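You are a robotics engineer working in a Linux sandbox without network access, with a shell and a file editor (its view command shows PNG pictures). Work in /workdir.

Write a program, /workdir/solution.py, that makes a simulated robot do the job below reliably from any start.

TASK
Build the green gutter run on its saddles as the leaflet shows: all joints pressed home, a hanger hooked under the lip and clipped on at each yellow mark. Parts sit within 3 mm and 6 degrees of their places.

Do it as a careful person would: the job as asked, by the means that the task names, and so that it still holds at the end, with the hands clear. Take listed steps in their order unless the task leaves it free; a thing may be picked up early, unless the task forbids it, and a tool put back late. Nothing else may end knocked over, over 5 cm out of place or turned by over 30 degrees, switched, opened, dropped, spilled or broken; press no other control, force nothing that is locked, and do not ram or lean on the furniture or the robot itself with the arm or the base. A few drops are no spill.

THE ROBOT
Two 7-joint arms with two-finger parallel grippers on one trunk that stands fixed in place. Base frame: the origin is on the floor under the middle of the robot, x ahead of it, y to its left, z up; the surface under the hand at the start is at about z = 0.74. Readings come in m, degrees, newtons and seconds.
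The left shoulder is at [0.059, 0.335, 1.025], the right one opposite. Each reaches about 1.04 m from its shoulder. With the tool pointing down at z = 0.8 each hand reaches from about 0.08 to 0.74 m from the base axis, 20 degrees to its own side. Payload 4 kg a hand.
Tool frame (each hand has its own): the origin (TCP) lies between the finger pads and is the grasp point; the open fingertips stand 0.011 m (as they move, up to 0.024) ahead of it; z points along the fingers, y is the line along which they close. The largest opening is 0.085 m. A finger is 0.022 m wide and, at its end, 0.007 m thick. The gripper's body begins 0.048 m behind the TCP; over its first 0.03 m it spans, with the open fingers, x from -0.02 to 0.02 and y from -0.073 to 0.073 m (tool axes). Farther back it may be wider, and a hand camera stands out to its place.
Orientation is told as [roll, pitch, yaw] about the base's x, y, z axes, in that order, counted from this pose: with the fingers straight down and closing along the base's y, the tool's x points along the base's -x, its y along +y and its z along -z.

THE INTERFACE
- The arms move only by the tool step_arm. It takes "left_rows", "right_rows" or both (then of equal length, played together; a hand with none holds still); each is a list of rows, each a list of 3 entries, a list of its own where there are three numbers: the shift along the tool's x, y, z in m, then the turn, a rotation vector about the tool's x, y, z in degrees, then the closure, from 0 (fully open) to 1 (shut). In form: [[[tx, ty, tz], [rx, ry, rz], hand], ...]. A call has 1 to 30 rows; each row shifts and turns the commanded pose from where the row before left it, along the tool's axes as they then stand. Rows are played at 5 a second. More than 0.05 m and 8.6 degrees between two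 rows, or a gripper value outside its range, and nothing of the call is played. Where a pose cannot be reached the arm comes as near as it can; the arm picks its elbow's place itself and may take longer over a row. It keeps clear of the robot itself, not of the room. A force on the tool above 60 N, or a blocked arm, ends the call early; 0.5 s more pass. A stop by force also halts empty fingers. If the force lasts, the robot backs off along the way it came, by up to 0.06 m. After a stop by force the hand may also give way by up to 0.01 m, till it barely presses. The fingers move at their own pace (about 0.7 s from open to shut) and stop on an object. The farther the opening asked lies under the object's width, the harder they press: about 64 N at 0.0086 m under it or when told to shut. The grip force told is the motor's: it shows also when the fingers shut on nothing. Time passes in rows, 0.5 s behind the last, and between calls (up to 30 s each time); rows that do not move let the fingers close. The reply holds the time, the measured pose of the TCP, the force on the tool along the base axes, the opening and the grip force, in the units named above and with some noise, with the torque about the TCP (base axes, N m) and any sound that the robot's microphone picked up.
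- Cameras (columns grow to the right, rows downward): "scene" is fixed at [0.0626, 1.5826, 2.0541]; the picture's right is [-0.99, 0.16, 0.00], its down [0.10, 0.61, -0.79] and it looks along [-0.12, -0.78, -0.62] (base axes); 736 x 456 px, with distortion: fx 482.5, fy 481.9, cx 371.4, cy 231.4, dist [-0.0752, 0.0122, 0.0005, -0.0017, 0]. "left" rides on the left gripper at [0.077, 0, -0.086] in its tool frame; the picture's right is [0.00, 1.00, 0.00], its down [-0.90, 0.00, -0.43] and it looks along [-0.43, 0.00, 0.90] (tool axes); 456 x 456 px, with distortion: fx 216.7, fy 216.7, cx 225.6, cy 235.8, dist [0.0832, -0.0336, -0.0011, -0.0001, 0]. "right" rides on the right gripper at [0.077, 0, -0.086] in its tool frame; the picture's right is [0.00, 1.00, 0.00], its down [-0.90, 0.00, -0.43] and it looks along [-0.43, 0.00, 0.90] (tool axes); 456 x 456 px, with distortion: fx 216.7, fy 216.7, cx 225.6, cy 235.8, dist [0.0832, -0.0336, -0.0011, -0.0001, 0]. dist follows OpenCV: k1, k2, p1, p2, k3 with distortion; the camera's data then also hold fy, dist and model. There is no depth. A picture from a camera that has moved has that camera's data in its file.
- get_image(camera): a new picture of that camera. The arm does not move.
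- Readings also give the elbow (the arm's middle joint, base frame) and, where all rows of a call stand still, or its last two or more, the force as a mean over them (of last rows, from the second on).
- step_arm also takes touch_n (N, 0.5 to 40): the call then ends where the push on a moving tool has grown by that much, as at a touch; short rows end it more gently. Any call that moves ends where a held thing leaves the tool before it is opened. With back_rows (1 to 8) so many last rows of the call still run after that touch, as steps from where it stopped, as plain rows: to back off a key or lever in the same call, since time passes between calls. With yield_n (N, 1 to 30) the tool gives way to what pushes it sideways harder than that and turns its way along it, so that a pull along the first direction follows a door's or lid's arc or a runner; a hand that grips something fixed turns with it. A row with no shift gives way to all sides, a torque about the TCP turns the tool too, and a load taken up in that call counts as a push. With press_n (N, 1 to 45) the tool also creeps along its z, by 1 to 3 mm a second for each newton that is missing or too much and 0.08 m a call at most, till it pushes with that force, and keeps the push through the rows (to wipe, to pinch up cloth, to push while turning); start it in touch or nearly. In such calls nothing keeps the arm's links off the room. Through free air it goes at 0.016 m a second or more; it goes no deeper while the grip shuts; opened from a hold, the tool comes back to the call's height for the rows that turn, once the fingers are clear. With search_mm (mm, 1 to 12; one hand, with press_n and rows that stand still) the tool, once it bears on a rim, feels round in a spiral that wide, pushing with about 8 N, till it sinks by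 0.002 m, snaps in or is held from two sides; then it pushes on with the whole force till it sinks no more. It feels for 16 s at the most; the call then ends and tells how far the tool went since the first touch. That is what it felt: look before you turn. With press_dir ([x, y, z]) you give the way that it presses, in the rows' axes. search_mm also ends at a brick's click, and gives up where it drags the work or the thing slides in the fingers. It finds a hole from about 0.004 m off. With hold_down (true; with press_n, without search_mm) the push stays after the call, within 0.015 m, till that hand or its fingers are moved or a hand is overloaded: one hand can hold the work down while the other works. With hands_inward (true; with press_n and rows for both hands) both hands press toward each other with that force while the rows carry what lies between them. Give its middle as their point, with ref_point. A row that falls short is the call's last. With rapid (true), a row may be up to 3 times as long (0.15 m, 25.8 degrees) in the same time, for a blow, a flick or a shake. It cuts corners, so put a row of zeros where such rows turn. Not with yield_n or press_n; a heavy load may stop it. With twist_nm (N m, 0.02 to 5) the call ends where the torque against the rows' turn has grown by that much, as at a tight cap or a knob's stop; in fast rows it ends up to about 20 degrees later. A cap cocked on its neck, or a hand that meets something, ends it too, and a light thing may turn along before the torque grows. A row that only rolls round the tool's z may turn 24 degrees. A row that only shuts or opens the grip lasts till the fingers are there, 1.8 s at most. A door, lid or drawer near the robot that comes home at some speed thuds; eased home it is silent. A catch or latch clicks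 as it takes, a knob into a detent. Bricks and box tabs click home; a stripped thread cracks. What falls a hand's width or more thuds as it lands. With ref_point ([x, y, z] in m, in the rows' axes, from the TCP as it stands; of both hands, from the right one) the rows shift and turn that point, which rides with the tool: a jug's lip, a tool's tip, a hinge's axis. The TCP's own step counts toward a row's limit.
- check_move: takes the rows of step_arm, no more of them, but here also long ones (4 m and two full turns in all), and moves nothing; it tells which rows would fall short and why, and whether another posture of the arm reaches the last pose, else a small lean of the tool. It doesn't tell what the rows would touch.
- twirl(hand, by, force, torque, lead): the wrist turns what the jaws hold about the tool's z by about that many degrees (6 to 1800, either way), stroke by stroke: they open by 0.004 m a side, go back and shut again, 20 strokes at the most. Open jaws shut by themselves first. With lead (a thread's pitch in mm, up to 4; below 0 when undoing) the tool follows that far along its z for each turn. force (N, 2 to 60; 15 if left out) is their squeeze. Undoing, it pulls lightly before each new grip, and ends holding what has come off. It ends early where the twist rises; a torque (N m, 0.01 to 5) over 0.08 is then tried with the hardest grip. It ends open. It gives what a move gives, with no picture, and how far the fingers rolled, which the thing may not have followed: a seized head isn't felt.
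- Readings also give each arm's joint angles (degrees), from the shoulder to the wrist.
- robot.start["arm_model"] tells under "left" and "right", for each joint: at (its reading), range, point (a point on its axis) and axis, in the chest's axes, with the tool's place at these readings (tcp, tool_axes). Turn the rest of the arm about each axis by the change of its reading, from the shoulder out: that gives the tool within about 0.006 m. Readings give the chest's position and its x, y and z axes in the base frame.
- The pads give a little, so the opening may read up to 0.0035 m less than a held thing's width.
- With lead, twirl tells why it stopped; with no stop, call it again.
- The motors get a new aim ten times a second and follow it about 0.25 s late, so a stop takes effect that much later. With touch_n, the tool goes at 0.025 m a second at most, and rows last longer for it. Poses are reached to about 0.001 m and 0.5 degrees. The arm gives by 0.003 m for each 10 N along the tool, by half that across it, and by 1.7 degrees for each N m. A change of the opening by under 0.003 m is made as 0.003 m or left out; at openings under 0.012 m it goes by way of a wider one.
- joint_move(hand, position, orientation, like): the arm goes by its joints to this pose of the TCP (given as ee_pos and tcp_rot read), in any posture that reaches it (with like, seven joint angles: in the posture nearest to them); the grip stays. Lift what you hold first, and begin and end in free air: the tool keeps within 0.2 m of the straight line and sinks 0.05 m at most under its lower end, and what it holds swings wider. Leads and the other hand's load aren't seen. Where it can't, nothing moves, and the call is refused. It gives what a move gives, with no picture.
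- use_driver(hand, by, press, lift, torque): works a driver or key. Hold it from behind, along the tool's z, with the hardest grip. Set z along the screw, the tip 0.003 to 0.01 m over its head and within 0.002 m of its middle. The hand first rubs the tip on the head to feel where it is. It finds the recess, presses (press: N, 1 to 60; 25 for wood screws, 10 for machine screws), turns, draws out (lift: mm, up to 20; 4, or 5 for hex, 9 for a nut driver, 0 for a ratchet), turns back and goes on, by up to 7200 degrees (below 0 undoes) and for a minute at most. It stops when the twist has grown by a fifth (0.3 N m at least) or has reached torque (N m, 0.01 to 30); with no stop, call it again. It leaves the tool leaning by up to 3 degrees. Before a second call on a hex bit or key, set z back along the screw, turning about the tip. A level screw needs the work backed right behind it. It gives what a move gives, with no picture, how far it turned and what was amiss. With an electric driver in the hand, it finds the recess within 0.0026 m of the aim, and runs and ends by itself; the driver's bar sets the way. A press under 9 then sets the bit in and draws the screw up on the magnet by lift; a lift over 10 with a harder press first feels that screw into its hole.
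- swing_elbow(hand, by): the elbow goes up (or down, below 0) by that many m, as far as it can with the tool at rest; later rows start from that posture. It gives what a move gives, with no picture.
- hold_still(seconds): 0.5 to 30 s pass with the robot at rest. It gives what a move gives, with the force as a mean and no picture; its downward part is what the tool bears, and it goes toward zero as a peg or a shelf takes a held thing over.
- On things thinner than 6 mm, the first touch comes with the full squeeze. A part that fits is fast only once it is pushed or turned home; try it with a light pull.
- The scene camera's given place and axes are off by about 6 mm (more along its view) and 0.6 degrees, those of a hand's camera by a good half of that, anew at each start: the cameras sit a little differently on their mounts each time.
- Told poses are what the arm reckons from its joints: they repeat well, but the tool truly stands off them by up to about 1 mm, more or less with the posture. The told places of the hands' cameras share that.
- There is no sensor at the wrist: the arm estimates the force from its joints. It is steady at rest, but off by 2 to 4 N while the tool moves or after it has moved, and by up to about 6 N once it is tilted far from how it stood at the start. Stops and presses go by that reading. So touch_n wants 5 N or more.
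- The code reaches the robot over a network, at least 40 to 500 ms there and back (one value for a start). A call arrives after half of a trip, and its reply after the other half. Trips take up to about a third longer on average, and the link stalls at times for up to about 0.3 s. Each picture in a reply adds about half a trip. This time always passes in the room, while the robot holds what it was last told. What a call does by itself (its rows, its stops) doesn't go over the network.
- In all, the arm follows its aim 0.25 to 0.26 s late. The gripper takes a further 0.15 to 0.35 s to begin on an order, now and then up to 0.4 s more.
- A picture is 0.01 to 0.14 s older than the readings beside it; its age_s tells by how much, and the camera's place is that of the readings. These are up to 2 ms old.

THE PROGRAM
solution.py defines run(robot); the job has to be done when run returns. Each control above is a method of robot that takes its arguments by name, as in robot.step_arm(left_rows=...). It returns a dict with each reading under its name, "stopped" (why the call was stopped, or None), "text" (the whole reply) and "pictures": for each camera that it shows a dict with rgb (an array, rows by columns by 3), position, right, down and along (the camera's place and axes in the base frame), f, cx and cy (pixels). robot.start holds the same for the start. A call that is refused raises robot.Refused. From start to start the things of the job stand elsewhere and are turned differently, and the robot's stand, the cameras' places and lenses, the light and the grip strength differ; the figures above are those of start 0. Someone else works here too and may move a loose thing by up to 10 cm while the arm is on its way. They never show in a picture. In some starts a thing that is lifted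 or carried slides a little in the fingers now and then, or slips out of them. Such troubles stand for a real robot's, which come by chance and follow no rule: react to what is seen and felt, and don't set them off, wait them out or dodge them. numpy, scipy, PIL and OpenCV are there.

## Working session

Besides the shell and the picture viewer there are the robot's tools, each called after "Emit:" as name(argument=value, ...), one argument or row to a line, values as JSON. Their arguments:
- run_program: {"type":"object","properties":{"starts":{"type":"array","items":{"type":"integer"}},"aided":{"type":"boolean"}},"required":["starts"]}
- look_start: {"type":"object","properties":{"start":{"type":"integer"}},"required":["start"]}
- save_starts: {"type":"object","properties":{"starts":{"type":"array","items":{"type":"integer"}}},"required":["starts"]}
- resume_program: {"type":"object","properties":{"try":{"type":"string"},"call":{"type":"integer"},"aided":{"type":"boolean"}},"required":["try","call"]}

Start 0 reads:
clock: 0.0
left_ee_pos: [0.4298, 0.165, 1.1294]
left_tcp_rot: [0.0, 0.0, 0.1]
left_wrist_force: [0.0, 0.0, 0.0]
left_torque: [0.0, 0.0, 0.0]
left_gripper_width: 0.0852
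left_grasp_force: 0.1
left_joint angles: [-6.5, 16.8, -43.0, 75.8, 11.4, 91.7, 145.0]
left_elbow: [0.176, 0.3499, 1.4289]
right_ee_pos: [0.4704, -0.2723, 1.0797]
right_tcp_rot: [0.0, -0.1, 0.0]
right_wrist_force: [0.0, 0.0, 0.0]
right_torque: [0.0, 0.0, 0.0]
right_gripper_width: 0.0852
right_grasp_force: 0.0
right_joint angles: [-38.3, 34.8, -82.7, 82.4, 34.6, 92.0, 138.6]
right_elbow: [0.2379, -0.4841, 1.374]
chest position: [-0.0001, -0.0, 1.0249]
chest axes: [[1.0, 0.0004, 0.0], [-0.0004, 1.0, 0.0], [0.0, 0.0, 1.0]]
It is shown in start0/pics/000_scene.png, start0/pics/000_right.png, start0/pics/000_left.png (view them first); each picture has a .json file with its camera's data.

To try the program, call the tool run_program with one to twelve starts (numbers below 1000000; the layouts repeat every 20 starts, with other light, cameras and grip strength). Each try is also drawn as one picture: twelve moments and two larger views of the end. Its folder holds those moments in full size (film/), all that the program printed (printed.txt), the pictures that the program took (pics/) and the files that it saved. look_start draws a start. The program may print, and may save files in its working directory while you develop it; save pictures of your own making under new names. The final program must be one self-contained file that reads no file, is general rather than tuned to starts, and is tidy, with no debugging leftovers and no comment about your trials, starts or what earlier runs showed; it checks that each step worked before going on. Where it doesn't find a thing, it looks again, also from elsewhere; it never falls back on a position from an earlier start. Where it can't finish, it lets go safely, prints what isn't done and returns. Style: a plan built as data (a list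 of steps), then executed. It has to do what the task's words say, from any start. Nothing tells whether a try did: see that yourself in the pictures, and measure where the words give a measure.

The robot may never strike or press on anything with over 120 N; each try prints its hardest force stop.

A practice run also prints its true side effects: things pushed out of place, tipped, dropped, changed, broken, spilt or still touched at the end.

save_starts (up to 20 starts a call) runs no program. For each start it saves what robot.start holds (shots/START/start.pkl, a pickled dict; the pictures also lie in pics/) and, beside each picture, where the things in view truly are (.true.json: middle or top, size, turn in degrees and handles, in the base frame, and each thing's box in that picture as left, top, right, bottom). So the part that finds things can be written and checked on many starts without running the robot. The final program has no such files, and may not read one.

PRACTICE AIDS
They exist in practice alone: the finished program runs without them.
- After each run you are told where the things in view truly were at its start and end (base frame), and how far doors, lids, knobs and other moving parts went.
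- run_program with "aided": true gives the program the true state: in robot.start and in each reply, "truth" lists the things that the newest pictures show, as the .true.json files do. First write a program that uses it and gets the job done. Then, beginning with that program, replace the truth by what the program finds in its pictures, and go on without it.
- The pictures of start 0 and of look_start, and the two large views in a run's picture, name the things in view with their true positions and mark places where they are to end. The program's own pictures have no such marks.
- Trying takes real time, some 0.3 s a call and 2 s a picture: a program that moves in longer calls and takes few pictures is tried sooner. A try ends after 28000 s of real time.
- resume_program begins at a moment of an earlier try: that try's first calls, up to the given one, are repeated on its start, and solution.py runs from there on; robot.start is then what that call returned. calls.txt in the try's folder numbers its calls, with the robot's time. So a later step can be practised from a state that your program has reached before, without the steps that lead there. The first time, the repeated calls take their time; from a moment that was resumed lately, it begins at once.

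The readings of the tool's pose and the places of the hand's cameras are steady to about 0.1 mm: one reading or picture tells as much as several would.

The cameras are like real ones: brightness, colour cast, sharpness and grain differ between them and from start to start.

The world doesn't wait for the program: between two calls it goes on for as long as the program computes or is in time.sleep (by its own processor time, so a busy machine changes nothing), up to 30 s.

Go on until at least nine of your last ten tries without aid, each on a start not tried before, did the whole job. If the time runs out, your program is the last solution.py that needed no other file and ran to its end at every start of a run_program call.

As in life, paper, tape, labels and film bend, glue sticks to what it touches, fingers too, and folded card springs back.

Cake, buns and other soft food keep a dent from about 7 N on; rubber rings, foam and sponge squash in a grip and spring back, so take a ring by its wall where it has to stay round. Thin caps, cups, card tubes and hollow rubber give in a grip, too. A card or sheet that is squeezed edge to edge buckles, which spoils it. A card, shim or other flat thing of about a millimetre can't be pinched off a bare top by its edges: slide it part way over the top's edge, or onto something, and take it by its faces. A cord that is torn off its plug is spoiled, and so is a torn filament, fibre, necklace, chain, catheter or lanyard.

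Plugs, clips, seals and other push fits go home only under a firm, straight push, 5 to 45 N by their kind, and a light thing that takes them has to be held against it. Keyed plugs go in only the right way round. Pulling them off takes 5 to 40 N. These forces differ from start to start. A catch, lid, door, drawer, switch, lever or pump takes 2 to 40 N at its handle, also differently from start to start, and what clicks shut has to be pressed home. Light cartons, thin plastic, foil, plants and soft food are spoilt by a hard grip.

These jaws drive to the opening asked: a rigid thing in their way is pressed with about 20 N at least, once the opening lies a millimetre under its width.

```bash
cd /workdir; ls -laR . | head -50; cat start0/pics/*.json; nproc; free -g; python3 -c "import cv2, scipy, numpy; print(cv2.__version__, scipy.__version__, numpy.__version__)"
```

```text
.:
total 16
drwxr-xr-x  4 agent agent 4096 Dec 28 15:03 .
drwxr-xr-x 22 root  root  4096 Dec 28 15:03 ..
drwxr-xr-x  2 agent agent 4096 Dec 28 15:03 pics
drwxr-xr-x  3 agent agent 4096 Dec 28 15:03 start0

./pics:
total 8
drwxr-xr-x 2 agent agent 4096 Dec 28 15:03 .
drwxr-xr-x 4 agent agent 4096 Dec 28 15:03 ..

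./start0:
total 12
drwxr-xr-x 3 agent agent 4096 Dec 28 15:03 .
drwxr-xr-x 4 agent agent 4096 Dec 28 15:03 ..
drwxr-xr-x 2 agent agent 4096 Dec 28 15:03 pics

./start0/pics:
total 1120
drwxr-xr-x 2 agent agent   4096 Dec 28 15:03 .
drwxr-xr-x 3 agent agent   4096 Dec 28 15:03 ..
-rw-r--r-- 1 agent agent    275 Jan  1  1970 000_left.json
-rw-r--r-- 1 agent agent 294424 Jan  1  1970 000_left.png
-rw-r--r-- 1 agent agent    276 Jan  1  1970 000_right.json
-rw-r--r-- 1 agent agent 275892 Jan  1  1970 000_right.png
-rw-r--r-- 1 agent agent    277 Jan  1  1970 000_scene.json
-rw-r--r-- 1 agent agent 550069 Jan  1  1970 000_scene.png
{"position": [0.3531, 0.1654, 1.2152], "right": [-0.0016, 1.0, 0.0011], "down": [0.9032, 0.0011, 0.4293], "along": [0.4293, 0.0017, -0.9032], "f": 216.7, "cx": 225.6, "cy": 235.8, "fy": 216.7, "dist": [0.0832, -0.0336, -0.0011, -0.0001, 0], "model": "radial", "age_s": 0.119}{"position": [0.3944, -0.2719, 1.1645], "right": [-0.0001, 1.0, 0.001], "down": [0.9018, -0.0004, 0.4323], "along": [0.4323, 0.0009, -0.9018], "f": 216.7, "cx": 225.6, "cy": 235.8, "fy": 216.7, "dist": [0.0832, -0.0336, -0.0011, -0.0001, 0], "model": "radial", "age_s": 0.104}{"position": [0.0626, 1.5826, 2.0541], "right": [-0.9875, 0.1574, 0.0], "down": [0.0974, 0.6112, -0.7855], "along": [-0.1236, -0.7757, -0.6189], "f": 482.5, "cx": 371.4, "cy": 231.4, "fy": 481.9, "dist": [-0.0752, 0.0122, 0.0005, -0.0017, 0], "model": "radial", "age_s": 0.096}2
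               total        used        free      shared  buff/cache   available
Mem:               3           0           3           0           0           3
Swap:              0           0           0
4.12.0 1.16.1 2.3.5
```

View /workdir/start0/pics/000_scene.png

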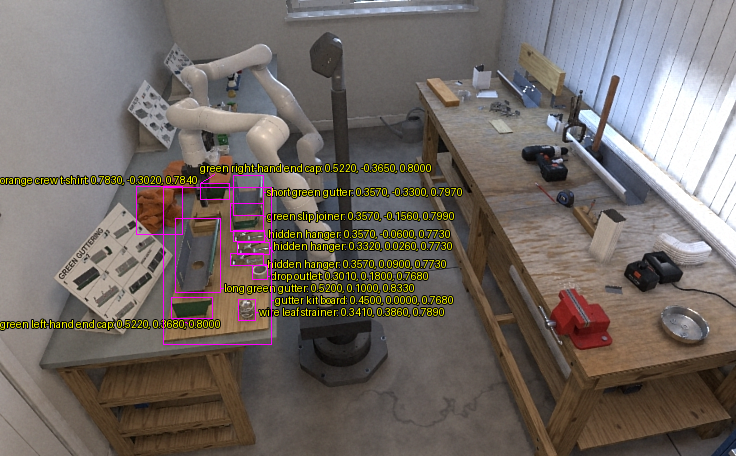

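View /workdir/start0/pics/000_right.png

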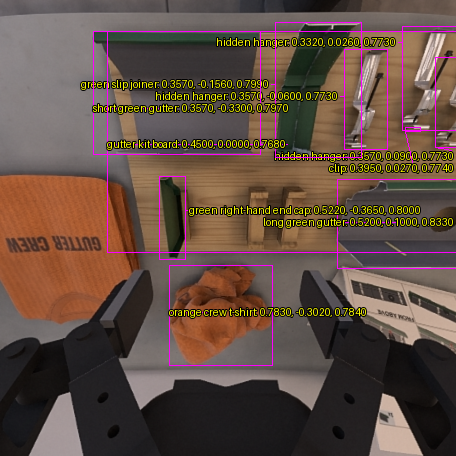

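View /workdir/start0/pics/000_left.png

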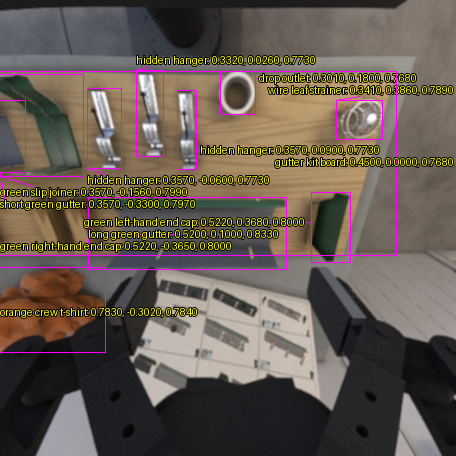

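Emit:
save_starts(
  starts=[0,1,2,3,4,5,6,7,8,9,10,11,12,13,14,15,16,17,18,19],
)

```text
shots/0: start.pkl, pics/000_scene.true.json, pics/000_right.true.json, pics/000_left.true.json
shots/1: start.pkl, pics/000_scene.true.json, pics/000_right.true.json, pics/000_left.true.json
shots/2: start.pkl, pics/000_scene.true.json, pics/000_right.true.json, pics/000_left.true.json
shots/3: start.pkl, pics/000_scene.true.json, pics/000_right.true.json, pics/000_left.true.json
shots/4: start.pkl, pics/000_scene.true.json, pics/000_right.true.json, pics/000_left.true.json
shots/5: start.pkl, pics/000_scene.true.json, pics/000_right.true.json, pics/000_left.true.json
shots/6: start.pkl, pics/000_scene.true.json, pics/000_right.true.json, pics/000_left.true.json
shots/7: start.pkl, pics/000_scene.true.json, pics/000_right.true.json, pics/000_left.true.json
shots/8: start.pkl, pics/000_scene.true.json, pics/000_right.true.json, pics/000_left.true.json
shots/9: start.pkl, pics/000_scene.true.json, pics/000_right.true.json, pics/000_left.true.json
shots/10: start.pkl, pics/000_scene.true.json, pics/000_right.true.json, pics/000_left.true.json
shots/11: start.pkl, pics/000_scene.true.json, pics/000_right.true.json, pics/000_left.true.json
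shots/12: start.pkl, pics/000_scene.true.json, pics/000_right.true.json, pics/000_left.true.json
shots/13: start.pkl, pics/000_scene.true.json, pics/000_right.true.json, pics/000_left.true.json
shots/14: start.pkl, pics/000_scene.true.json, pics/000_right.true.json, pics/000_left.true.json
shots/15: start.pkl, pics/000_scene.true.json, pics/000_right.true.json, pics/000_left.true.json
shots/16: start.pkl, pics/000_scene.true.json, pics/000_right.true.json, pics/000_left.true.json
shots/17: start.pkl, pics/000_scene.true.json, pics/000_right.true.json, pics/000_left.true.json
shots/18: start.pkl, pics/000_scene.true.json, pics/000_right.true.json, pics/000_left.true.json
shots/19: start.pkl, pics/000_scene.true.json, pics/000_right.true.json, pics/000_left.true.json
```

Emit:
look_start(
  start=1,
)

```text
clock: 0.0
left_ee_pos: [0.4144, 0.1981, 1.1142]
left_tcp_rot: [0.0, 0.2, 0.1]
left_wrist_force: [0.0, 0.0, 0.0]
left_torque: [0.0, 0.0, 0.0]
left_gripper_width: 0.0853
left_grasp_force: 0.0
left_joint angles: [-9.8, 12.0, -38.0, 83.1, 7.3, 87.6, 152.0]
left_elbow: [0.1409, 0.351, 1.4369]
right_ee_pos: [0.4373, -0.1435, 1.0801]
right_tcp_rot: [0.0, -0.1, 0.1]
right_wrist_force: [0.0, 0.0, 0.0]
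right_torque: [0.0, 0.0, 0.0]
right_gripper_width: 0.0853
right_grasp_force: 0.2
right_joint angles: [-1.7, 19.2, -39.9, 81.6, 12.3, 83.5, 142.1]
right_elbow: [0.1951, -0.3409, 1.4232]
chest position: [-0.0, 0.0001, 1.0248]
chest axes: [[1.0, 0.0004, 0.0], [-0.0004, 1.0, 0.0], [0.0, 0.0, 1.0]]
pictures: runs/002_start1/pics/000_scene.png, runs/002_start1/pics/000_right.png, runs/002_start1/pics/000_left.png
```

```bash
cd /workdir; ls -R shots/0 runs; cat shots/0/pics/000_scene.true.json; echo; python3 -c "
import pickle
d=pickle.load(open('shots/0/start.pkl','rb'))
for k,v in d.items():
    if k=='pictures':
        for c,p in v.items(): print(c,{a:(b if a!='rgb' else b.shape) for a,b in p.items()})
    else: print(k,':',v)
"
```

```text
runs:
002_start1

runs/002_start1:
pics

runs/002_start1/pics:
000_left.json
000_left.png
000_right.json
000_right.png
000_scene.json
000_scene.png

shots/0:
pics
start.pkl

shots/0/pics:
000_left.json
000_left.png
000_left.true.json
000_right.json
000_right.png
000_right.true.json
000_scene.json
000_scene.png
000_scene.true.json
{"time_s": 0.0, "things": [{"name": "long green gutter", "centre": [0.52, 0.1, 0.833], "size": [0.32, 0.128, 0.09], "yaw": -90.0, "tilt": 0, "foot_top_z": [0.788, 0.878], "box": [175, 218, 220, 292]}, {"name": "hidden hanger", "centre": [0.357, 0.09, 0.773], "size": [0.022, 0.126, 0.042], "yaw": -90.0, "tilt": 1, "foot_top_z": [0.751, 0.794], "box": [230, 253, 263, 265]}, {"name": "hidden hanger", "centre": [0.332, 0.026, 0.773], "size": [0.022, 0.126, 0.042], "yaw": -89.0, "tilt": 1, "foot_top_z": [0.751, 0.794], "box": [237, 242, 269, 254]}, {"name": "hidden hanger", "centre": [0.357, -0.06, 0.773], "size": [0.022, 0.126, 0.042], "yaw": -90.0, "tilt": 1, "foot_top_z": [0.751, 0.794], "box": [233, 230, 264,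 241]}, {"name": "wire leaf strainer", "centre": [0.341, 0.386, 0.789], "size": [0.056, 0.056, 0.075], "yaw": -112.0, "tilt": 0, "foot_top_z": [0.752, 0.827], "box": [238, 299, 255, 320]}, {"name": "green slip joiner", "centre": [0.357, -0.156, 0.799], "size": [0.137, 0.095, 0.06], "yaw": 0.0, "tilt": 90, "foot_top_z": [0.752, 0.847], "box": [230, 203, 263, 231]}, {"name": "short green gutter", "centre": [0.357, -0.33, 0.797], "size": [0.128, 0.09, 0.19], "yaw": 0.0, "tilt": 90, "foot_top_z": [0.752, 0.842], "box": [233, 175, 263, 215]}, {"name": "green left-hand end cap", "centre": [0.522, 0.368, 0.8], "size": [0.137, 0.095, 0.015], "yaw": -180.0, "tilt": 92, "foot_top_z": [0.752, 0.848], "box": [171, 297, 212, 318]}, {"name": "green right-hand end cap", "centre": [0.522, -0.365, 0.8], "size": [0.137, 0.095, 0.015], "yaw": 0.0, "tilt": 90, "foot_top_z": [0.752, 0.847], "box": [200, 183, 229, 199]}, {"name": "drop outlet", "centre": [0.301, 0.18, 0.768], "size": [0.058, 0.058, 0.033], "yaw": 64.0, "tilt": 0, "foot_top_z": [0.752, 0.785], "box": [252, 265, 267, 279]}, {"name": "clip", "centre": [0.395, 0.027, 0.774], "moves": "turns", "axis": [0.01, -1.0, 0.0], "pivot": [0.395, 0.027, 0.782], "now": -6.0, "shut_open": [-6.0, 25.0]}, {"name": "gutter kit board", "centre": [0.45, 0.0, 0.768], "size": [0.9, 0.36, 0.057], "yaw": -90.0, "tilt": 0, "foot_top_z": [0.74, 0.797], "box": [163, 187, 271, 344]}, {"name": "orange crew t-shirt", "centre": [0.783, -0.302, 0.784], "corners": [[0.699, -0.202, 0.742], [0.72, -0.378, 0.801], [0.873, -0.373, 0.743], [0.848, -0.155, 0.747]], "top_z": 0.884, "own_corners": [[0.877, -0.294, 0.743], [0.773, -0.321, 0.742], [0.864, -0.173, 0.752], [0.852, -0.362, 0.741]], "lies_open": 0.12, "neck": [0.673, -0.27, 0.744], "box": [136, 186, 182, 234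]}]}
stopped : None
text : clock: 0.0
left_ee_pos: [0.4298, 0.165, 1.1294]
left_tcp_rot: [0.0, 0.0, 0.1]
left_wrist_force: [0.0, 0.0, 0.0]
left_torque: [0.0, 0.0, 0.0]
left_gripper_width: 0.0852
left_grasp_force: 0.1
left_joint angles: [-6.5, 16.8, -43.0, 75.8, 11.4, 91.7, 145.0]
left_elbow: [0.176, 0.3499, 1.4289]
right_ee_pos: [0.4704, -0.2723, 1.0797]
right_tcp_rot: [0.0, -0.1, 0.0]
right_wrist_force: [0.0, 0.0, 0.0]
right_torque: [0.0, 0.0, 0.0]
right_gripper_width: 0.0852
right_grasp_force: 0.0
right_joint angles: [-38.3, 34.8, -82.7, 82.4, 34.6, 92.0, 138.6]
right_elbow: [0.2379, -0.4841, 1.374]
chest position: [-0.0001, -0.0, 1.0249]
chest axes: [[1.0, 0.0004, 0.0], [-0.0004, 1.0, 0.0], [0.0, 0.0, 1.0]]
clock : 0.0
left_ee_pos : [0.4298, 0.165, 1.1294]
left_tcp_rot : [0.0, 0.0, 0.1]
left_wrist_force : [0.0, 0.0, 0.0]
left_torque : [0.0, 0.0, 0.0]
left_gripper_width : 0.0852
left_grasp_force : 0.1
left_joint angles : [-6.5, 16.8, -43.0, 75.8, 11.4, 91.7, 145.0]
left_elbow : [0.176, 0.3499, 1.4289]
right_ee_pos : [0.4704, -0.2723, 1.0797]
right_tcp_rot : [0.0, -0.1, 0.0]
right_wrist_force : [0.0, 0.0, 0.0]
right_torque : [0.0, 0.0, 0.0]
right_gripper_width : 0.0852
right_grasp_force : 0.0
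right_joint angles : [-38.3, 34.8, -82.7, 82.4, 34.6, 92.0, 138.6]
right_elbow : [0.2379, -0.4841, 1.374]
chest position : [-0.0001, -0.0, 1.0249]
chest axes : [[1.0, 0.0004, 0.0], [-0.0004, 1.0, 0.0], [0.0, 0.0, 1.0]]
scene {'position': array([0.0626, 1.5826, 2.0541]), 'right': array([-0.9875,  0.1574,  0.    ]), 'down': array([ 0.0974,  0.6112, -0.7855]), 'along': array([-0.1236, -0.7757, -0.6189]), 'f': 482.5, 'cx': 371.4, 'cy': 231.4, 'fy': 481.9, 'dist': array([-0.0752,  0.0122,  0.0005, -0.0017,  0.    ]), 'model': 'radial', 'age_s': 0.096, 'rgb': (456, 736, 3)}
right {'position': array([ 0.3944, -0.2719,  1.1645]), 'right': array([-1.e-04,  1.e+00,  1.e-03]), 'down': array([ 9.018e-01, -4.000e-04,  4.323e-01]), 'along': array([ 4.323e-01,  9.000e-04, -9.018e-01]), 'f': 216.7, 'cx': 225.6, 'cy': 235.8, 'fy': 216.7, 'dist': array([ 0.0832, -0.0336, -0.0011, -0.0001,  0.    ]), 'model': 'radial', 'age_s': 0.104, 'rgb': (456, 456, 3)}
left {'position': array([0.3531, 0.1654, 1.2152]), 'right': array([-0.0016,  1.    ,  0.0011]), 'down': array([0.9032, 0.0011, 0.4293]), 'along': array([ 0.4293,  0.0017, -0.9032]), 'f': 216.7, 'cx': 225.6, 'cy': 235.8, 'fy': 216.7, 'dist': array([ 0.0832, -0.0336, -0.0011, -0.0001,  0.    ]), 'model': 'radial', 'age_s': 0.119, 'rgb': (456, 456, 3)}
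arm_model : {'left': {'at': [-6.46, 16.84, -43.02, 75.85, 11.38, 91.66, 144.98], 'range': [[-175.0, 175.0], [-126.0, 126.0], [-175.0, 175.0], [2.0, 145.0], [-175.0, 175.0], [-117.0, 117.0], [-175.0, 175.0]], 'point': [[0.06, 0.33, -0.1284], [0.0594, 0.3353, 0.0], [0.1193, 0.3485, 0.2014], [0.1762, 0.3503, 0.404], [0.3433, 0.2258, 0.4112], [0.43, 0.1649, 0.4142], [0.4298, 0.1648, 0.2467]], 'axis': [[0.0, 0.0, -1.0], [-0.1125, 0.9936, 0.0], [0.2879, 0.0326, 0.9571], [0.5665, 0.8, -0.1977], [0.8191, -0.573, 0.0286], [0.5732, 0.8194, -0.0004], [-0.0006, -0.0001, -1.0]], 'slides': [False, False, False, False, False, False, False], 'tcp': [0.4297, 0.1648, 0.1047], 'tool_axes': [[-1.0, -0.0007, 0.0006], [-0.0007, 1.0, -0.0001], [-0.0006, -0.0001, -1.0]]}, 'right': {'at': [-38.28, 34.78, -82.68, 82.36, 34.59, 92.03, 138.59], 'range': [[-175.0, 175.0], [-126.0, 126.0], [-175.0, 175.0], [2.0, 145.0], [-175.0, 175.0], [-117.0, 117.0], [-175.0, 175.0]], 'point': [[0.06, -0.33, -0.1284], [0.0567, -0.3342, 0.0], [0.1469, -0.4136, 0.1728], [0.2376, -0.4841, 0.3492], [0.3903, -0.3426, 0.3605], [0.4697, -0.2725, 0.3645], [0.47, -0.2724, 0.197]], 'axis': [[0.0, 0.0, 1.0], [0.6196, 0.7849, 0.0], [-0.4478, 0.3534, -0.8213], [-0.5605, 0.6048, 0.5658], [-0.75, -0.6604, -0.0372], [-0.6608, 0.7506, -0.0018], [-0.0025, 0.0002, 1.0]], 'slides': [False, False, False, False, False, False, False], 'tcp': [0.4703, -0.2725, 0.055], 'tool_axes': [[-1.0, 0.0009, -0.0025], [0.0009, 1.0, -0.0002], [0.0025, -0.0002, -1.0]]}}
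```

View /workdir/runs/002_start1/pics/000_scene.png

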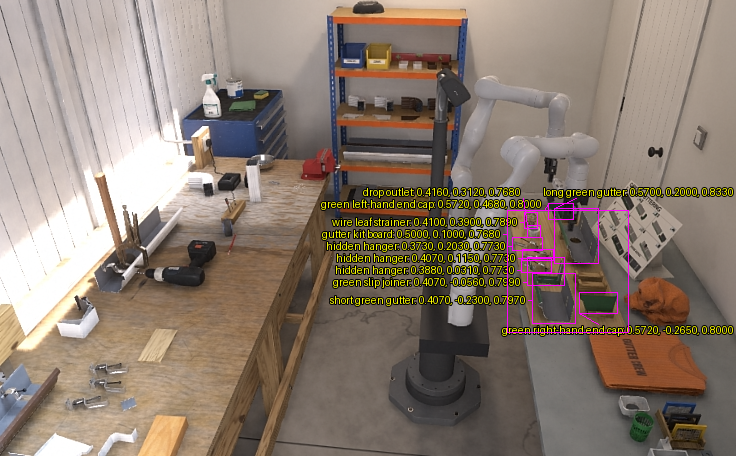

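View /workdir/runs/002_start1/pics/000_left.png

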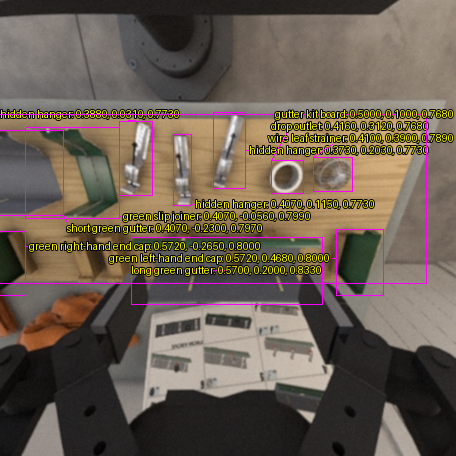

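```bash
cd /workdir; cat > tab.py <<'E'
import json,pickle
for s in range(20):
    th={}
    L=[]
    for c in ['scene','left','right']:
        for t in json.load(open(f'shots/{s}/pics/000_{c}.true.json'))['things']:
            k=(t['name'],tuple(t['centre']))
            if k not in th: th[k]=t
    d=pickle.load(open(f'shots/{s}/start.pkl','rb'))
    print('--- start',s,'L',d['left_ee_pos'],'R',d['right_ee_pos'],'chest',d['chest position'],d['chest axes'][0],'scene',d['pictures']['scene']['position'], 'f',d['pictures']['left']['f'],d['pictures']['right']['f'],d['pictures']['left']['rgb'].shape)
    for k in sorted(th):
        t=th[k]
        if 't-shirt' in t['name']: continue
        print('   ',t['name'][:26].ljust(26),t['centre'],t.get('size'),t.get('yaw'),t.get('tilt'),t.get('foot_top_z'), t.get('pivot',''),t.get('now',''))
E
python3 tab.py > tab.txt; head -90 tab.txt; grep -e '---' -e board tab.txt
```

```text
--- start 0 L [0.4298, 0.165, 1.1294] R [0.4704, -0.2723, 1.0797] chest [-0.0001, -0.0, 1.0249] [1.0, 0.0004, 0.0] scene [0.0626 1.5826 2.0541] f 216.7 216.7 (456, 456, 3)
    clip                       [0.395, 0.027, 0.774] None None None None [0.395, 0.027, 0.782] -6.0
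    drop outlet                [0.301, 0.18, 0.768] [0.058, 0.058, 0.033] 64.0 0 [0.752, 0.785]  
    green left-hand end cap    [0.522, 0.368, 0.8] [0.137, 0.095, 0.015] -180.0 92 [0.752, 0.848]  
    green right-hand end cap   [0.522, -0.365, 0.8] [0.137, 0.095, 0.015] 0.0 90 [0.752, 0.847]  
    green slip joiner          [0.357, -0.156, 0.799] [0.137, 0.095, 0.06] 0.0 90 [0.752, 0.847]  
    gutter kit board           [0.45, 0.0, 0.768] [0.9, 0.36, 0.057] -90.0 0 [0.74, 0.797]  
    hidden hanger              [0.332, 0.026, 0.773] [0.022, 0.126, 0.042] -89.0 1 [0.751, 0.794]  
    hidden hanger              [0.357, -0.06, 0.773] [0.022, 0.126, 0.042] -90.0 1 [0.751, 0.794]  
    hidden hanger              [0.357, 0.09, 0.773] [0.022, 0.126, 0.042] -90.0 1 [0.751, 0.794]  
    long green gutter          [0.52, 0.1, 0.833] [0.32, 0.128, 0.09] -90.0 0 [0.788, 0.878]  
    short green gutter         [0.357, -0.33, 0.797] [0.128, 0.09, 0.19] 0.0 90 [0.752, 0.842]  
    wire leaf strainer         [0.341, 0.386, 0.789] [0.056, 0.056, 0.075] -112.0 0 [0.752, 0.827]  
--- start 1 L [0.4144, 0.1981, 1.1142] R [0.4373, -0.1435, 1.0801] chest [-0.0, 0.0001, 1.0248] [1.0, 0.0004, 0.0] scene [-0.0832 -1.9721  2.0936] f 216.7 216.7 (456, 456, 3)
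    clip                       [0.434, 0.185, 0.774] None None None None [0.434, 0.185, 0.782] -6.0
    drop outlet                [0.416, 0.312, 0.768] [0.058, 0.058, 0.033] 71.0 0 [0.752, 0.785]  
    green left-hand end cap    [0.572, 0.468, 0.8] [0.137, 0.095, 0.015] -180.0 92 [0.752, 0.848]  
    green right-hand end cap   [0.572, -0.265, 0.8] [0.137, 0.095, 0.015] 0.0 90 [0.752, 0.847]  
    green slip joiner          [0.407, -0.056, 0.799] [0.137, 0.095, 0.06] 0.0 90 [0.752, 0.847]  
    gutter kit board           [0.5, 0.1, 0.768] [0.9, 0.36, 0.057] -90.0 0 [0.74, 0.797]  
    hidden hanger              [0.373, 0.203, 0.773] [0.022, 0.126, 0.042] -107.0 1 [0.751, 0.794]  
    hidden hanger              [0.388, 0.031, 0.773] [0.022, 0.126, 0.042] -112.0 1 [0.751, 0.794]  
    hidden hanger              [0.407, 0.115, 0.773] [0.022, 0.126, 0.042] -90.0 1 [0.751, 0.794]  
    long green gutter          [0.57, 0.2, 0.833] [0.32, 0.128, 0.09] -90.0 0 [0.788, 0.878]  
    short green gutter         [0.407, -0.23, 0.797] [0.128, 0.09, 0.19] 0.0 90 [0.752, 0.842]  
    wire leaf strainer         [0.41, 0.39, 0.789] [0.056, 0.056, 0.075] 90.0 0 [0.752, 0.827]  
--- start 2 L [0.4253, 0.1742, 1.1199] R [0.4492, -0.3071, 1.1077] chest [-0.0, -0.0002, 1.0247] [1.0, 0.0004, 0.0] scene [0.3104 1.6147 1.9355] f 216.7 216.7 (456, 456, 3)
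    drop outlet                [0.58, 0.152, 0.768] [0.058, 0.058, 0.033] 6.0 0 [0.752, 0.785]  
    green left-hand end cap    [0.672, 0.318, 0.8] [0.137, 0.095, 0.015] -180.0 92 [0.752, 0.848]  
    green right-hand end cap   [0.672, -0.415, 0.8] [0.137, 0.095, 0.015] 0.0 90 [0.752, 0.847]  
    green slip joiner          [0.507, -0.206, 0.799] [0.137, 0.095, 0.06] 0.0 90 [0.752, 0.847]  
    hidden hanger              [0.507, -0.11, 0.773] [0.022, 0.126, 0.042] -90.0 1 [0.751, 0.794]  
    hidden hanger              [0.507, -0.035, 0.773] [0.022, 0.126, 0.042] -90.0 1 [0.751, 0.794]  
    hidden hanger              [0.507, 0.04, 0.773] [0.022, 0.126, 0.042] -90.0 1 [0.751, 0.794]  
    long green gutter          [0.67, 0.05, 0.833] [0.32, 0.128, 0.09] -90.0 0 [0.788, 0.878]  
    short green gutter         [0.507, -0.38, 0.797] [0.128, 0.09, 0.19] 0.0 90 [0.752, 0.842]  
    wire leaf strainer         [0.482, 0.338, 0.789] [0.056, 0.056, 0.075] -93.0 0 [0.752, 0.827]  
--- start 3 L [0.4414, 0.1272, 1.0937] R [0.416, -0.196, 1.1063] chest [0.0, -0.0001, 1.0247] [1.0, 0.0004, 0.0] scene [0.0731 0.8187 2.2688] f 216.7 216.7 (456, 456, 3)
    drop outlet                [0.506, 0.128, 0.768] [0.058, 0.058, 0.033] 105.0 0 [0.752, 0.785]  
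    green left-hand end cap    [0.622, 0.318, 0.8] [0.137, 0.095, 0.015] -180.0 92 [0.752, 0.848]  
    green right-hand end cap   [0.622, -0.415, 0.8] [0.137, 0.095, 0.015] 0.0 90 [0.752, 0.847]  
    green slip joiner          [0.457, -0.206, 0.799] [0.137, 0.095, 0.06] 0.0 90 [0.752, 0.847]  
    gutter kit board           [0.55, -0.05, 0.768] [0.9, 0.36, 0.057] -90.0 0 [0.74, 0.797]  
    hidden hanger              [0.457, -0.11, 0.773] [0.022, 0.126, 0.042] -90.0 1 [0.751, 0.794]  
    hidden hanger              [0.457, -0.035, 0.773] [0.022, 0.126, 0.042] -90.0 1 [0.751, 0.794]  
    hidden hanger              [0.457, 0.04, 0.773] [0.022, 0.126, 0.042] -90.0 1 [0.751, 0.794]  
    long green gutter          [0.62, 0.05, 0.833] [0.32, 0.128, 0.09] -90.0 0 [0.788, 0.878]  
    short green gutter         [0.457, -0.38, 0.797] [0.128, 0.09, 0.19] 0.0 90 [0.752, 0.842]  
    wire leaf strainer         [0.598, 0.399, 0.789] [0.056, 0.056, 0.075] 30.0 0 [0.752, 0.827]  
--- start 4 L [0.411, 0.2068, 1.1158] R [0.4195, -0.1881, 1.0721] chest [0.0001, -0.0001, 1.0249] [1.0, 0.0, 0.0] scene [0.5281 1.2268 1.7461] f 216.7 216.7 (456, 456, 3)
    drop outlet                [0.481, 0.173, 0.768] [0.058, 0.058, 0.033] 11.0 0 [0.752, 0.785]  
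    green left-hand end cap    [0.622, 0.367, 0.8] [0.137, 0.095, 0.015] -180.0 92 [0.752, 0.848]  
    green right-hand end cap   [0.622, -0.365, 0.8] [0.137, 0.095, 0.015] 0.0 90 [0.752, 0.847]  
    green slip joiner          [0.457, -0.156, 0.799] [0.137, 0.095, 0.06] 0.0 90 [0.752, 0.847]  
    gutter kit board           [0.55, 0.0, 0.768] [0.9, 0.36, 0.057] -90.0 0 [0.74, 0.797]  
    hidden hanger              [0.457, -0.06, 0.773] [0.022, 0.126, 0.042] -90.0 1 [0.751, 0.794]  
    hidden hanger              [0.457, 0.015, 0.773] [0.022, 0.126, 0.042] -90.0 1 [0.751, 0.794]  
    hidden hanger              [0.457, 0.09, 0.773] [0.022, 0.126, 0.042] -90.0 1 [0.751, 0.794]  
    long green gutter          [0.621, 0.1, 0.833] [0.32, 0.128, 0.09] -90.0 0 [0.788, 0.878]  
    short green gutter         [0.457, -0.33, 0.797] [0.128, 0.09, 0.19] 0.0 90 [0.752, 0.842]  
    wire leaf strainer         [0.628, 0.438, 0.789] [0.056, 0.056, 0.075] 115.0 0 [0.752, 0.827]  
--- start 5 L [0.3983, 0.2297, 1.1039] R [0.364, -0.0944, 1.1632] chest [-0.0, -0.0001, 1.0247] [1.0, 0.0, 0.0] scene [-0.3148  1.3305  1.9252] f 216.7 216.7 (456, 456, 3)
    drop outlet                [0.461, 0.305, 0.768] [0.058, 0.058, 0.033] -46.0 0 [0.752, 0.785]  
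    green left-hand end cap    [0.622, 0.417, 0.8] [0.137, 0.095, 0.015] -180.0 92 [0.752, 0.848]  
    green right-hand end cap   [0.622, -0.315, 0.8] [0.137, 0.095, 0.015] 0.0 90 [0.752, 0.847]  
    green slip joiner          [0.457, -0.106, 0.799] [0.137, 0.095, 0.06] 0.0 90 [0.752, 0.847]  
    gutter kit board           [0.55, 0.05, 0.768] [0.9, 0.36, 0.057] -90.0 0 [0.74, 0.797]  
    hidden hanger              [0.457, -0.01, 0.773] [0.022, 0.126, 0.042] -90.0 1 [0.751, 0.794]  
    hidden hanger              [0.457, 0.065, 0.773] [0.022, 0.126, 0.042] -90.0 1 [0.751, 0.794]  
    hidden hanger              [0.475, 0.124, 0.773] [0.022, 0.126, 0.042] -95.0 1 [0.751, 0.794]  
    long green gutter          [0.621, 0.15, 0.833] [0.32, 0.128, 0.09] -90.0 0 [0.788, 0.878]  
    short green gutter         [0.457, -0.28, 0.797] [0.128, 0.09, 0.19] 0.0 90 [0.752, 0.842]  
    wire leaf strainer         [0.48, 0.457, 0.789] [0.056, 0.056, 0.075] 102.0 0 [0.752, 0.827]  
--- start 6 L [0.4246, 0.1786, 1.1114] R [0.4626, -0.2852, 1.0721] chest [-0.0001, 0.0002, 1.0248] [1.0, 0.0004, 0.0] scene [-0.6721 -0.9529  2.1987] f 216.7 216.7 (456, 456, 3)
    clip                       [0.471, 0.048, 0.774] None None None None [0.471, 0.048, 0.782] -6.0
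    drop outlet                [0.466, 0.181, 0.768] [0.058, 0.058, 0.033] 90.0 0 [0.752, 0.785]  
    green left-hand end cap    [0.572, 0.368, 0.8] [0.137, 0.095, 0.015] -180.0 92 [0.752, 0.848]  
    green right-hand end cap   [0.572, -0.365, 0.8] [0.137, 0.095, 0.015] 0.0 90 [0.752, 0.847]  
    green slip joiner          [0.407, -0.156, 0.799] [0.137, 0.095, 0.06] 0.0 90 [0.752, 0.847]  
    gutter kit board           [0.5, 0.0, 0.768] [0.9, 0.36, 0.057] -90.0 0 [0.74, 0.797]  
    hidden hanger              [0.407, -0.06, 0.773] [0.022, 0.126, 0.042] -90.0 1 [0.751, 0.794]  
    hidden hanger              [0.407, 0.015, 0.773] [0.022, 0.126, 0.042] -90.0 1 [0.751, 0.794]  
    hidden hanger              [0.423, 0.09, 0.773] [0.022, 0.126, 0.042] -131.0 1 [0.751, 0.794]  
    long green gutter          [0.57, 0.1, 0.833] [0.32, 0.128, 0.09] -90.0 0 [0.788, 0.878]  
    short green gutter         [0.407, -0.33, 0.797] [0.128, 0.09, 0.19] 0.0 90 [0.752, 0.842]  
    wire leaf strainer         [0.334, 0.194, 0.789] [0.056, 0.056, 0.075] 83.0 0 [0.752, 0.827]  
--- start 7 L [0.4833, 0.3993, 1.0795] R [0.4548, -0.0671, 1.0799] chest [-0.0001, 0.0001, 1.0247] [1.0, 0.0004, 0.0] scene [-0.881  -0.7515  2.2532] f 216.7 216.7 (456, 456, 3)
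    clip                       [0.42, 0.09, 0.774] None None None None [0.42, 0.09, 0.782] -6.0
    drop outlet                [0.354, 0.314, 0.768] [0.058, 0.058, 0.033] 157.0 0 [0.752, 0.785]  
    green left-hand end cap    [0.522, 0.518, 0.8] [0.137, 0.095, 0.015] -180.0 92 [0.752, 0.848]  
--- start 0 L [0.4298, 0.165, 1.1294] R [0.4704, -0.2723, 1.0797] chest [-0.0001, -0.0, 1.0249] [1.0, 0.0004, 0.0] scene [0.0626 1.5826 2.0541] f 216.7 216.7 (456, 456, 3)
    gutter kit board           [0.45, 0.0, 0.768] [0.9, 0.36, 0.057] -90.0 0 [0.74, 0.797]  
--- start 1 L [0.4144, 0.1981, 1.1142] R [0.4373, -0.1435, 1.0801] chest [-0.0, 0.0001, 1.0248] [1.0, 0.0004, 0.0] scene [-0.0832 -1.9721  2.0936] f 216.7 216.7 (456, 456, 3)
    gutter kit board           [0.5, 0.1, 0.768] [0.9, 0.36, 0.057] -90.0 0 [0.74, 0.797]  
--- start 2 L [0.4253, 0.1742, 1.1199] R [0.4492, -0.3071, 1.1077] chest [-0.0, -0.0002, 1.0247] [1.0, 0.0004, 0.0] scene [0.3104 1.6147 1.9355] f 216.7 216.7 (456, 456, 3)
--- start 3 L [0.4414, 0.1272, 1.0937] R [0.416, -0.196, 1.1063] chest [0.0, -0.0001, 1.0247] [1.0, 0.0004, 0.0] scene [0.0731 0.8187 2.2688] f 216.7 216.7 (456, 456, 3)
    gutter kit board           [0.55, -0.05, 0.768] [0.9, 0.36, 0.057] -90.0 0 [0.74, 0.797]  
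--- start 4 L [0.411, 0.2068, 1.1158] R [0.4195, -0.1881, 1.0721] chest [0.0001, -0.0001, 1.0249] [1.0, 0.0, 0.0] scene [0.5281 1.2268 1.7461] f 216.7 216.7 (456, 456, 3)
    gutter kit board           [0.55, 0.0, 0.768] [0.9, 0.36, 0.057] -90.0 0 [0.74, 0.797]  
--- start 5 L [0.3983, 0.2297, 1.1039] R [0.364, -0.0944, 1.1632] chest [-0.0, -0.0001, 1.0247] [1.0, 0.0, 0.0] scene [-0.3148  1.3305  1.9252] f 216.7 216.7 (456, 456, 3)
    gutter kit board           [0.55, 0.05, 0.768] [0.9, 0.36, 0.057] -90.0 0 [0.74, 0.797]  
--- start 6 L [0.4246, 0.1786, 1.1114] R [0.4626, -0.2852, 1.0721] chest [-0.0001, 0.0002, 1.0248] [1.0, 0.0004, 0.0] scene [-0.6721 -0.9529  2.1987] f 216.7 216.7 (456, 456, 3)
    gutter kit board           [0.5, 0.0, 0.768] [0.9, 0.36, 0.057] -90.0 0 [0.74, 0.797]  
--- start 7 L [0.4833, 0.3993, 1.0795] R [0.4548, -0.0671, 1.0799] chest [-0.0001, 0.0001, 1.0247] [1.0, 0.0004, 0.0] scene [-0.881  -0.7515  2.2532] f 216.7 216.7 (456, 456, 3)
    gutter kit board           [0.45, 0.15, 0.768] [0.9, 0.36, 0.057] -90.0 0 [0.74, 0.797]  
--- start 8 L [0.4537, 0.0741, 1.1122] R [0.3775, -0.2626, 1.1239] chest [0.0001, -0.0001, 1.0248] [1.0, 0.0004, 0.0] scene [-0.0484 -2.0097  2.3311] f 216.7 216.7 (456, 456, 3)
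    gutter kit board           [0.55, -0.05, 0.768] [0.9, 0.36, 0.057] -90.0 0 [0.74, 0.797]  
--- start 9 L [0.4131, 0.2024, 1.1478] R [0.3632, -0.099, 1.1596] chest [0.0002, -0.0002, 1.0249] [1.0, 0.0, 0.0] scene [-1.3814  1.7341  2.1583] f 216.7 216.7 (456, 456, 3)
    gutter kit board           [0.55, 0.1, 0.768] [0.9, 0.36, 0.057] -90.0 0 [0.74, 0.797]  
--- start 10 L [0.4347, 0.1491, 1.1248] R [0.4177, -0.192, 1.1388] chest [-0.0002, 0.0001, 1.0247] [1.0, 0.0004, 0.0] scene [0.3629 1.1201 1.9957] f 216.7 216.7 (456, 456, 3)
    gutter kit board           [0.45, 0.0, 0.768] [0.9, 0.36, 0.057] -90.0 0 [0.74, 0.797]  
--- start 11 L [0.4336, 0.1517, 1.0936] R [0.4802, -0.2554, 1.0844] chest [0.0, 0.0, 1.0248] [1.0, 0.0004, 0.0] scene [-0.7138 -0.9255  2.2319] f 216.7 216.7 (456, 456, 3)
    gutter kit board           [0.45, 0.0, 0.768] [0.9, 0.36, 0.057] -90.0 0 [0.74, 0.797]  
--- start 12 L [0.443, 0.1221, 1.0632] R [0.396, -0.2341, 1.0996] chest [0.0001, 0.0001, 1.025] [1.0, 0.0004, 0.0] scene [0.1177 1.5087 2.0374] f 216.7 216.7 (456, 456, 3)
    gutter kit board           [0.6, -0.05, 0.768] [0.9, 0.36, 0.057] -90.0 0 [0.74, 0.797]  
--- start 13 L [0.4073, 0.2134, 1.0964] R [0.4738, -0.265, 1.0746] chest [-0.0, 0.0001, 1.0247] [1.0, 0.0004, 0.0] scene [-0.9202 -0.9474  2.1634] f 216.7 216.7 (456, 456, 3)
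    gutter kit board           [0.45, 0.0, 0.768] [0.9, 0.36, 0.057] -90.0 0 [0.74, 0.797]  
--- start 14 L [0.4447, 0.1171, 1.1171] R [0.4297, -0.1639, 1.0961] chest [-0.0, -0.0001, 1.0248] [1.0, 0.0004, 0.0] scene [ 0.2768 -1.28    1.8775] f 216.7 216.7 (456, 456, 3)
    gutter kit board           [0.5, 0.0, 0.768] [0.9, 0.36, 0.057] -90.0 0 [0.74, 0.797]  
--- start 15 L [0.4031, 0.2212, 1.0973] R [0.4426, -0.1252, 1.0779] chest [0.0001, -0.0001, 1.0248] [1.0, 0.0, 0.0] scene [ 0.3928 -1.0404  1.9676] f 216.7 216.7 (456, 456, 3)
    gutter kit board           [0.5, 0.1, 0.768] [0.9, 0.36, 0.057] -90.0 0 [0.74, 0.797]  
--- start 16 L [0.4511, 0.0895, 1.0607] R [0.4768, -0.261, 1.0614] chest [-0.0, -0.0001, 1.0248] [1.0, 0.0004, 0.0] scene [-0.9812 -0.8593  2.1657] f 216.7 216.7 (456, 456, 3)
    gutter kit board           [0.5, 0.0, 0.768] [0.9, 0.36, 0.057] -90.0 0 [0.74, 0.797]  
--- start 17 L [0.4276, 0.1697, 1.0678] R [0.4084, -0.2117, 1.1214] chest [-0.0001, -0.0, 1.0248] [1.0, 0.0, 0.0] scene [-0.1016 -1.5951  2.0448] f 216.7 216.7 (456, 456, 3)
    gutter kit board           [0.5, 0.0, 0.768] [0.9, 0.36, 0.057] -90.0 0 [0.74, 0.797]  
--- start 18 L [0.4129, 0.2033, 1.1248] R [0.3607, -0.1062, 1.1523] chest [-0.0, -0.0002, 1.0249] [1.0, 0.0, 0.0] scene [0.2076 0.9414 2.2484] f 216.7 216.7 (456, 456, 3)
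    gutter kit board           [0.55, 0.1, 0.768] [0.9, 0.36, 0.057] -90.0 0 [0.74, 0.797]  
--- start 19 L [0.4401, 0.1324, 1.1071] R [0.4137, -0.2009, 1.1406] chest [0.0001, -0.0002, 1.0247] [1.0, 0.0004, 0.0] scene [ 0.117  -1.4787  2.2897] f 216.7 216.7 (456, 456, 3)
    gutter kit board           [0.55, -0.05, 0.768] [0.9, 0.36, 0.057] -90.0 0 [0.74, 0.797]  
```

```bash
cd /workdir; cat > tab2.py <<'E'
import json,pickle,numpy as np
for s in range(20):
    th={}
    for c in ['scene','left','right']:
        for t in json.load(open(f'shots/{s}/pics/000_{c}.true.json'))['things']:
            k=(t['name'],tuple(t['centre']))
            if k not in th: th[k]=t
    g=[t for t in th.values() if t['name']=='long green gutter'][0]
    o=np.array(g['centre'])
    out=f"{s:2d} G{o[:2]} "
    for k in sorted(th):
        t=th[k]
        n={'drop outlet':'O','green left-hand end cap':'L','green right-hand end cap':'R','green slip joiner':'J','hidden hanger':'H','short green gutter':'S','wire leaf strainer':'W'}.get(t['name'])
        if n is None:
            if t['name'] not in('clip','long green gutter','gutter kit board','orange crew t-shirt'): out+=' ['+t['name']+str(t['centre'])+']'
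            continue
        r=np.round((np.array(t['centre'])-o)*1000).astype(int)
        out+=f" {n}({r[0]},{r[1]}"+(f",{t['yaw']:.0f}" if n in 'H' or (n in 'LRJS' and t['yaw'] not in (0,-180,180)) else '')+")"
    print(out, g['size'])
E
python3 tab2.py
python3 - <<'E'
from PIL import Image
W=Image.new('RGB',(456*4,456*2))
for i,s in enumerate([2,3,7,12]):
    W.paste(Image.open(f'/workdir/shots/{s}/pics/000_left.png'),(456*i,0))
    W.paste(Image.open(f'/workdir/shots/{s}/pics/000_right.png'),(456*i,456))
W.save('/workdir/pics/m.png')
E
```

```text
 0 G[0.52 0.1 ]  O(-219,80) L(2,268) R(2,-465) J(-163,-256) H(-188,-74,-89) H(-163,-160,-90) H(-163,-10,-90) S(-163,-430) W(-179,286) [0.32, 0.128, 0.09]
 1 G[0.57 0.2 ]  O(-154,112) L(2,268) R(2,-465) J(-163,-256) H(-197,3,-107) H(-182,-169,-112) H(-163,-85,-90) S(-163,-430) W(-160,190) [0.32, 0.128, 0.09]
 2 G[0.67 0.05]  O(-90,102) L(2,268) R(2,-465) J(-163,-256) H(-163,-160,-90) H(-163,-85,-90) H(-163,-10,-90) S(-163,-430) W(-188,288) [0.32, 0.128, 0.09]
 3 G[0.62 0.05]  O(-114,78) L(2,268) R(2,-465) J(-163,-256) H(-163,-160,-90) H(-163,-85,-90) H(-163,-10,-90) S(-163,-430) W(-22,349) [0.32, 0.128, 0.09]
 4 G[0.621 0.1  ]  O(-140,73) L(1,267) R(1,-465) J(-164,-256) H(-164,-160,-90) H(-164,-85,-90) H(-164,-10,-90) S(-164,-430) W(7,338) [0.32, 0.128, 0.09]
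 5 G[0.621 0.15 ]  O(-160,155) L(1,267) R(1,-465) J(-164,-256) H(-164,-160,-90) H(-164,-85,-90) H(-146,-26,-95) S(-164,-430) W(-141,307) [0.32, 0.128, 0.09]
 6 G[0.57 0.1 ]  O(-104,81) L(2,268) R(2,-465) J(-163,-256) H(-163,-160,-90) H(-163,-85,-90) H(-147,-10,-131) S(-163,-430) W(-236,94) [0.32, 0.128, 0.09]
 7 G[0.52 0.25]  O(-166,64) L(2,268) R(2,-465) J(-163,-256) H(-163,-160,-90) H(-163,-85,-90) H(-163,-10,-90) S(-163,-430) W(-174,297) [0.32, 0.128, 0.09]
 8 G[0.62 0.05]  O(-206,67) L(2,268) R(2,-465) J(-163,-256) H(-163,-160,-90) H(-163,-85,-90) H(-163,-10,-90) S(-163,-430) W(-213,171) [0.32, 0.128, 0.09]
 9 G[0.621 0.2  ]  O(-110,54) L(1,267) R(1,-465) J(-164,-256) H(-164,-160,-90) H(-164,-85,-90) H(-164,-10,-90) S(-164,-430) W(2,321) [0.32, 0.128, 0.09]
10 G[0.52 0.1 ]  O(-180,126) L(2,268) R(2,-465) J(-163,-256) H(-183,-161,-112) H(-163,-85,-90) H(-163,-10,-90) S(-163,-430) W(-18,323) [0.32, 0.128, 0.09]
11 G[0.52 0.1 ]  O(-198,99) L(2,268) R(2,-465) J(-163,-256) H(-187,-87,-62) H(-163,-160,-90) H(-163,-10,-90) S(-163,-430) W(-236,210) [0.32, 0.128, 0.09]
12 G[0.67 0.05]  O(-173,60) L(2,268) R(2,-465) J(-163,-256) H(-163,-160,-90) H(-163,-85,-90) H(-163,-10,-90) S(-163,-430) W(41,342) [0.32, 0.128, 0.09]
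13 G[0.52 0.1 ]  O(-127,53) L(2,268) R(2,-465) J(-163,-256) H(-163,-160,-90) H(-163,-10,-90) H(-155,-69,-104) S(-163,-430) W(0,339) [0.32, 0.128, 0.09]
14 G[0.57 0.1 ]  O(-120,136) L(2,268) R(2,-465) J(-163,-256) H(-163,-160,-90) H(-163,-85,-90) H(-163,-10,-90) S(-163,-430) W(-234,230) [0.32, 0.128, 0.09]
15 G[0.571 0.2  ]  O(-201,103) L(1,267) R(1,-465) J(-164,-256) H(-186,-157,-57) H(-164,-85,-90) H(-164,-10,-90) S(-164,-430) W(-247,211) [0.32, 0.128, 0.09]
16 G[0.57 0.1 ]  O(-170,152) L(2,268) R(2,-465) J(-163,-256) H(-163,-160,-90) H(-163,-85,-90) H(-163,-10,-90) S(-163,-430) W(-246,47) [0.32, 0.128, 0.09]
17 G[0.571 0.1  ]  O(-121,71) L(1,267) R(1,-465) J(-164,-256) H(-183,-148,-90) H(-164,-85,-90) H(-164,-10,-90) S(-164,-430) W(-4,326) [0.32, 0.128, 0.09]
18 G[0.621 0.2  ]  O(-148,97) L(1,267) R(1,-465) J(-164,-256) H(-189,-185,-81) H(-168,-75,-100) H(-164,-10,-90) S(-164,-430) W(-161,190) [0.32, 0.128, 0.09]
19 G[0.62 0.05]  O(-101,105) L(2,268) R(2,-465) J(-163,-256) H(-183,-171,-121) H(-170,-66,-108) H(-163,-10,-90) S(-163,-430) W(-190,270) [0.32, 0.128, 0.09]
```

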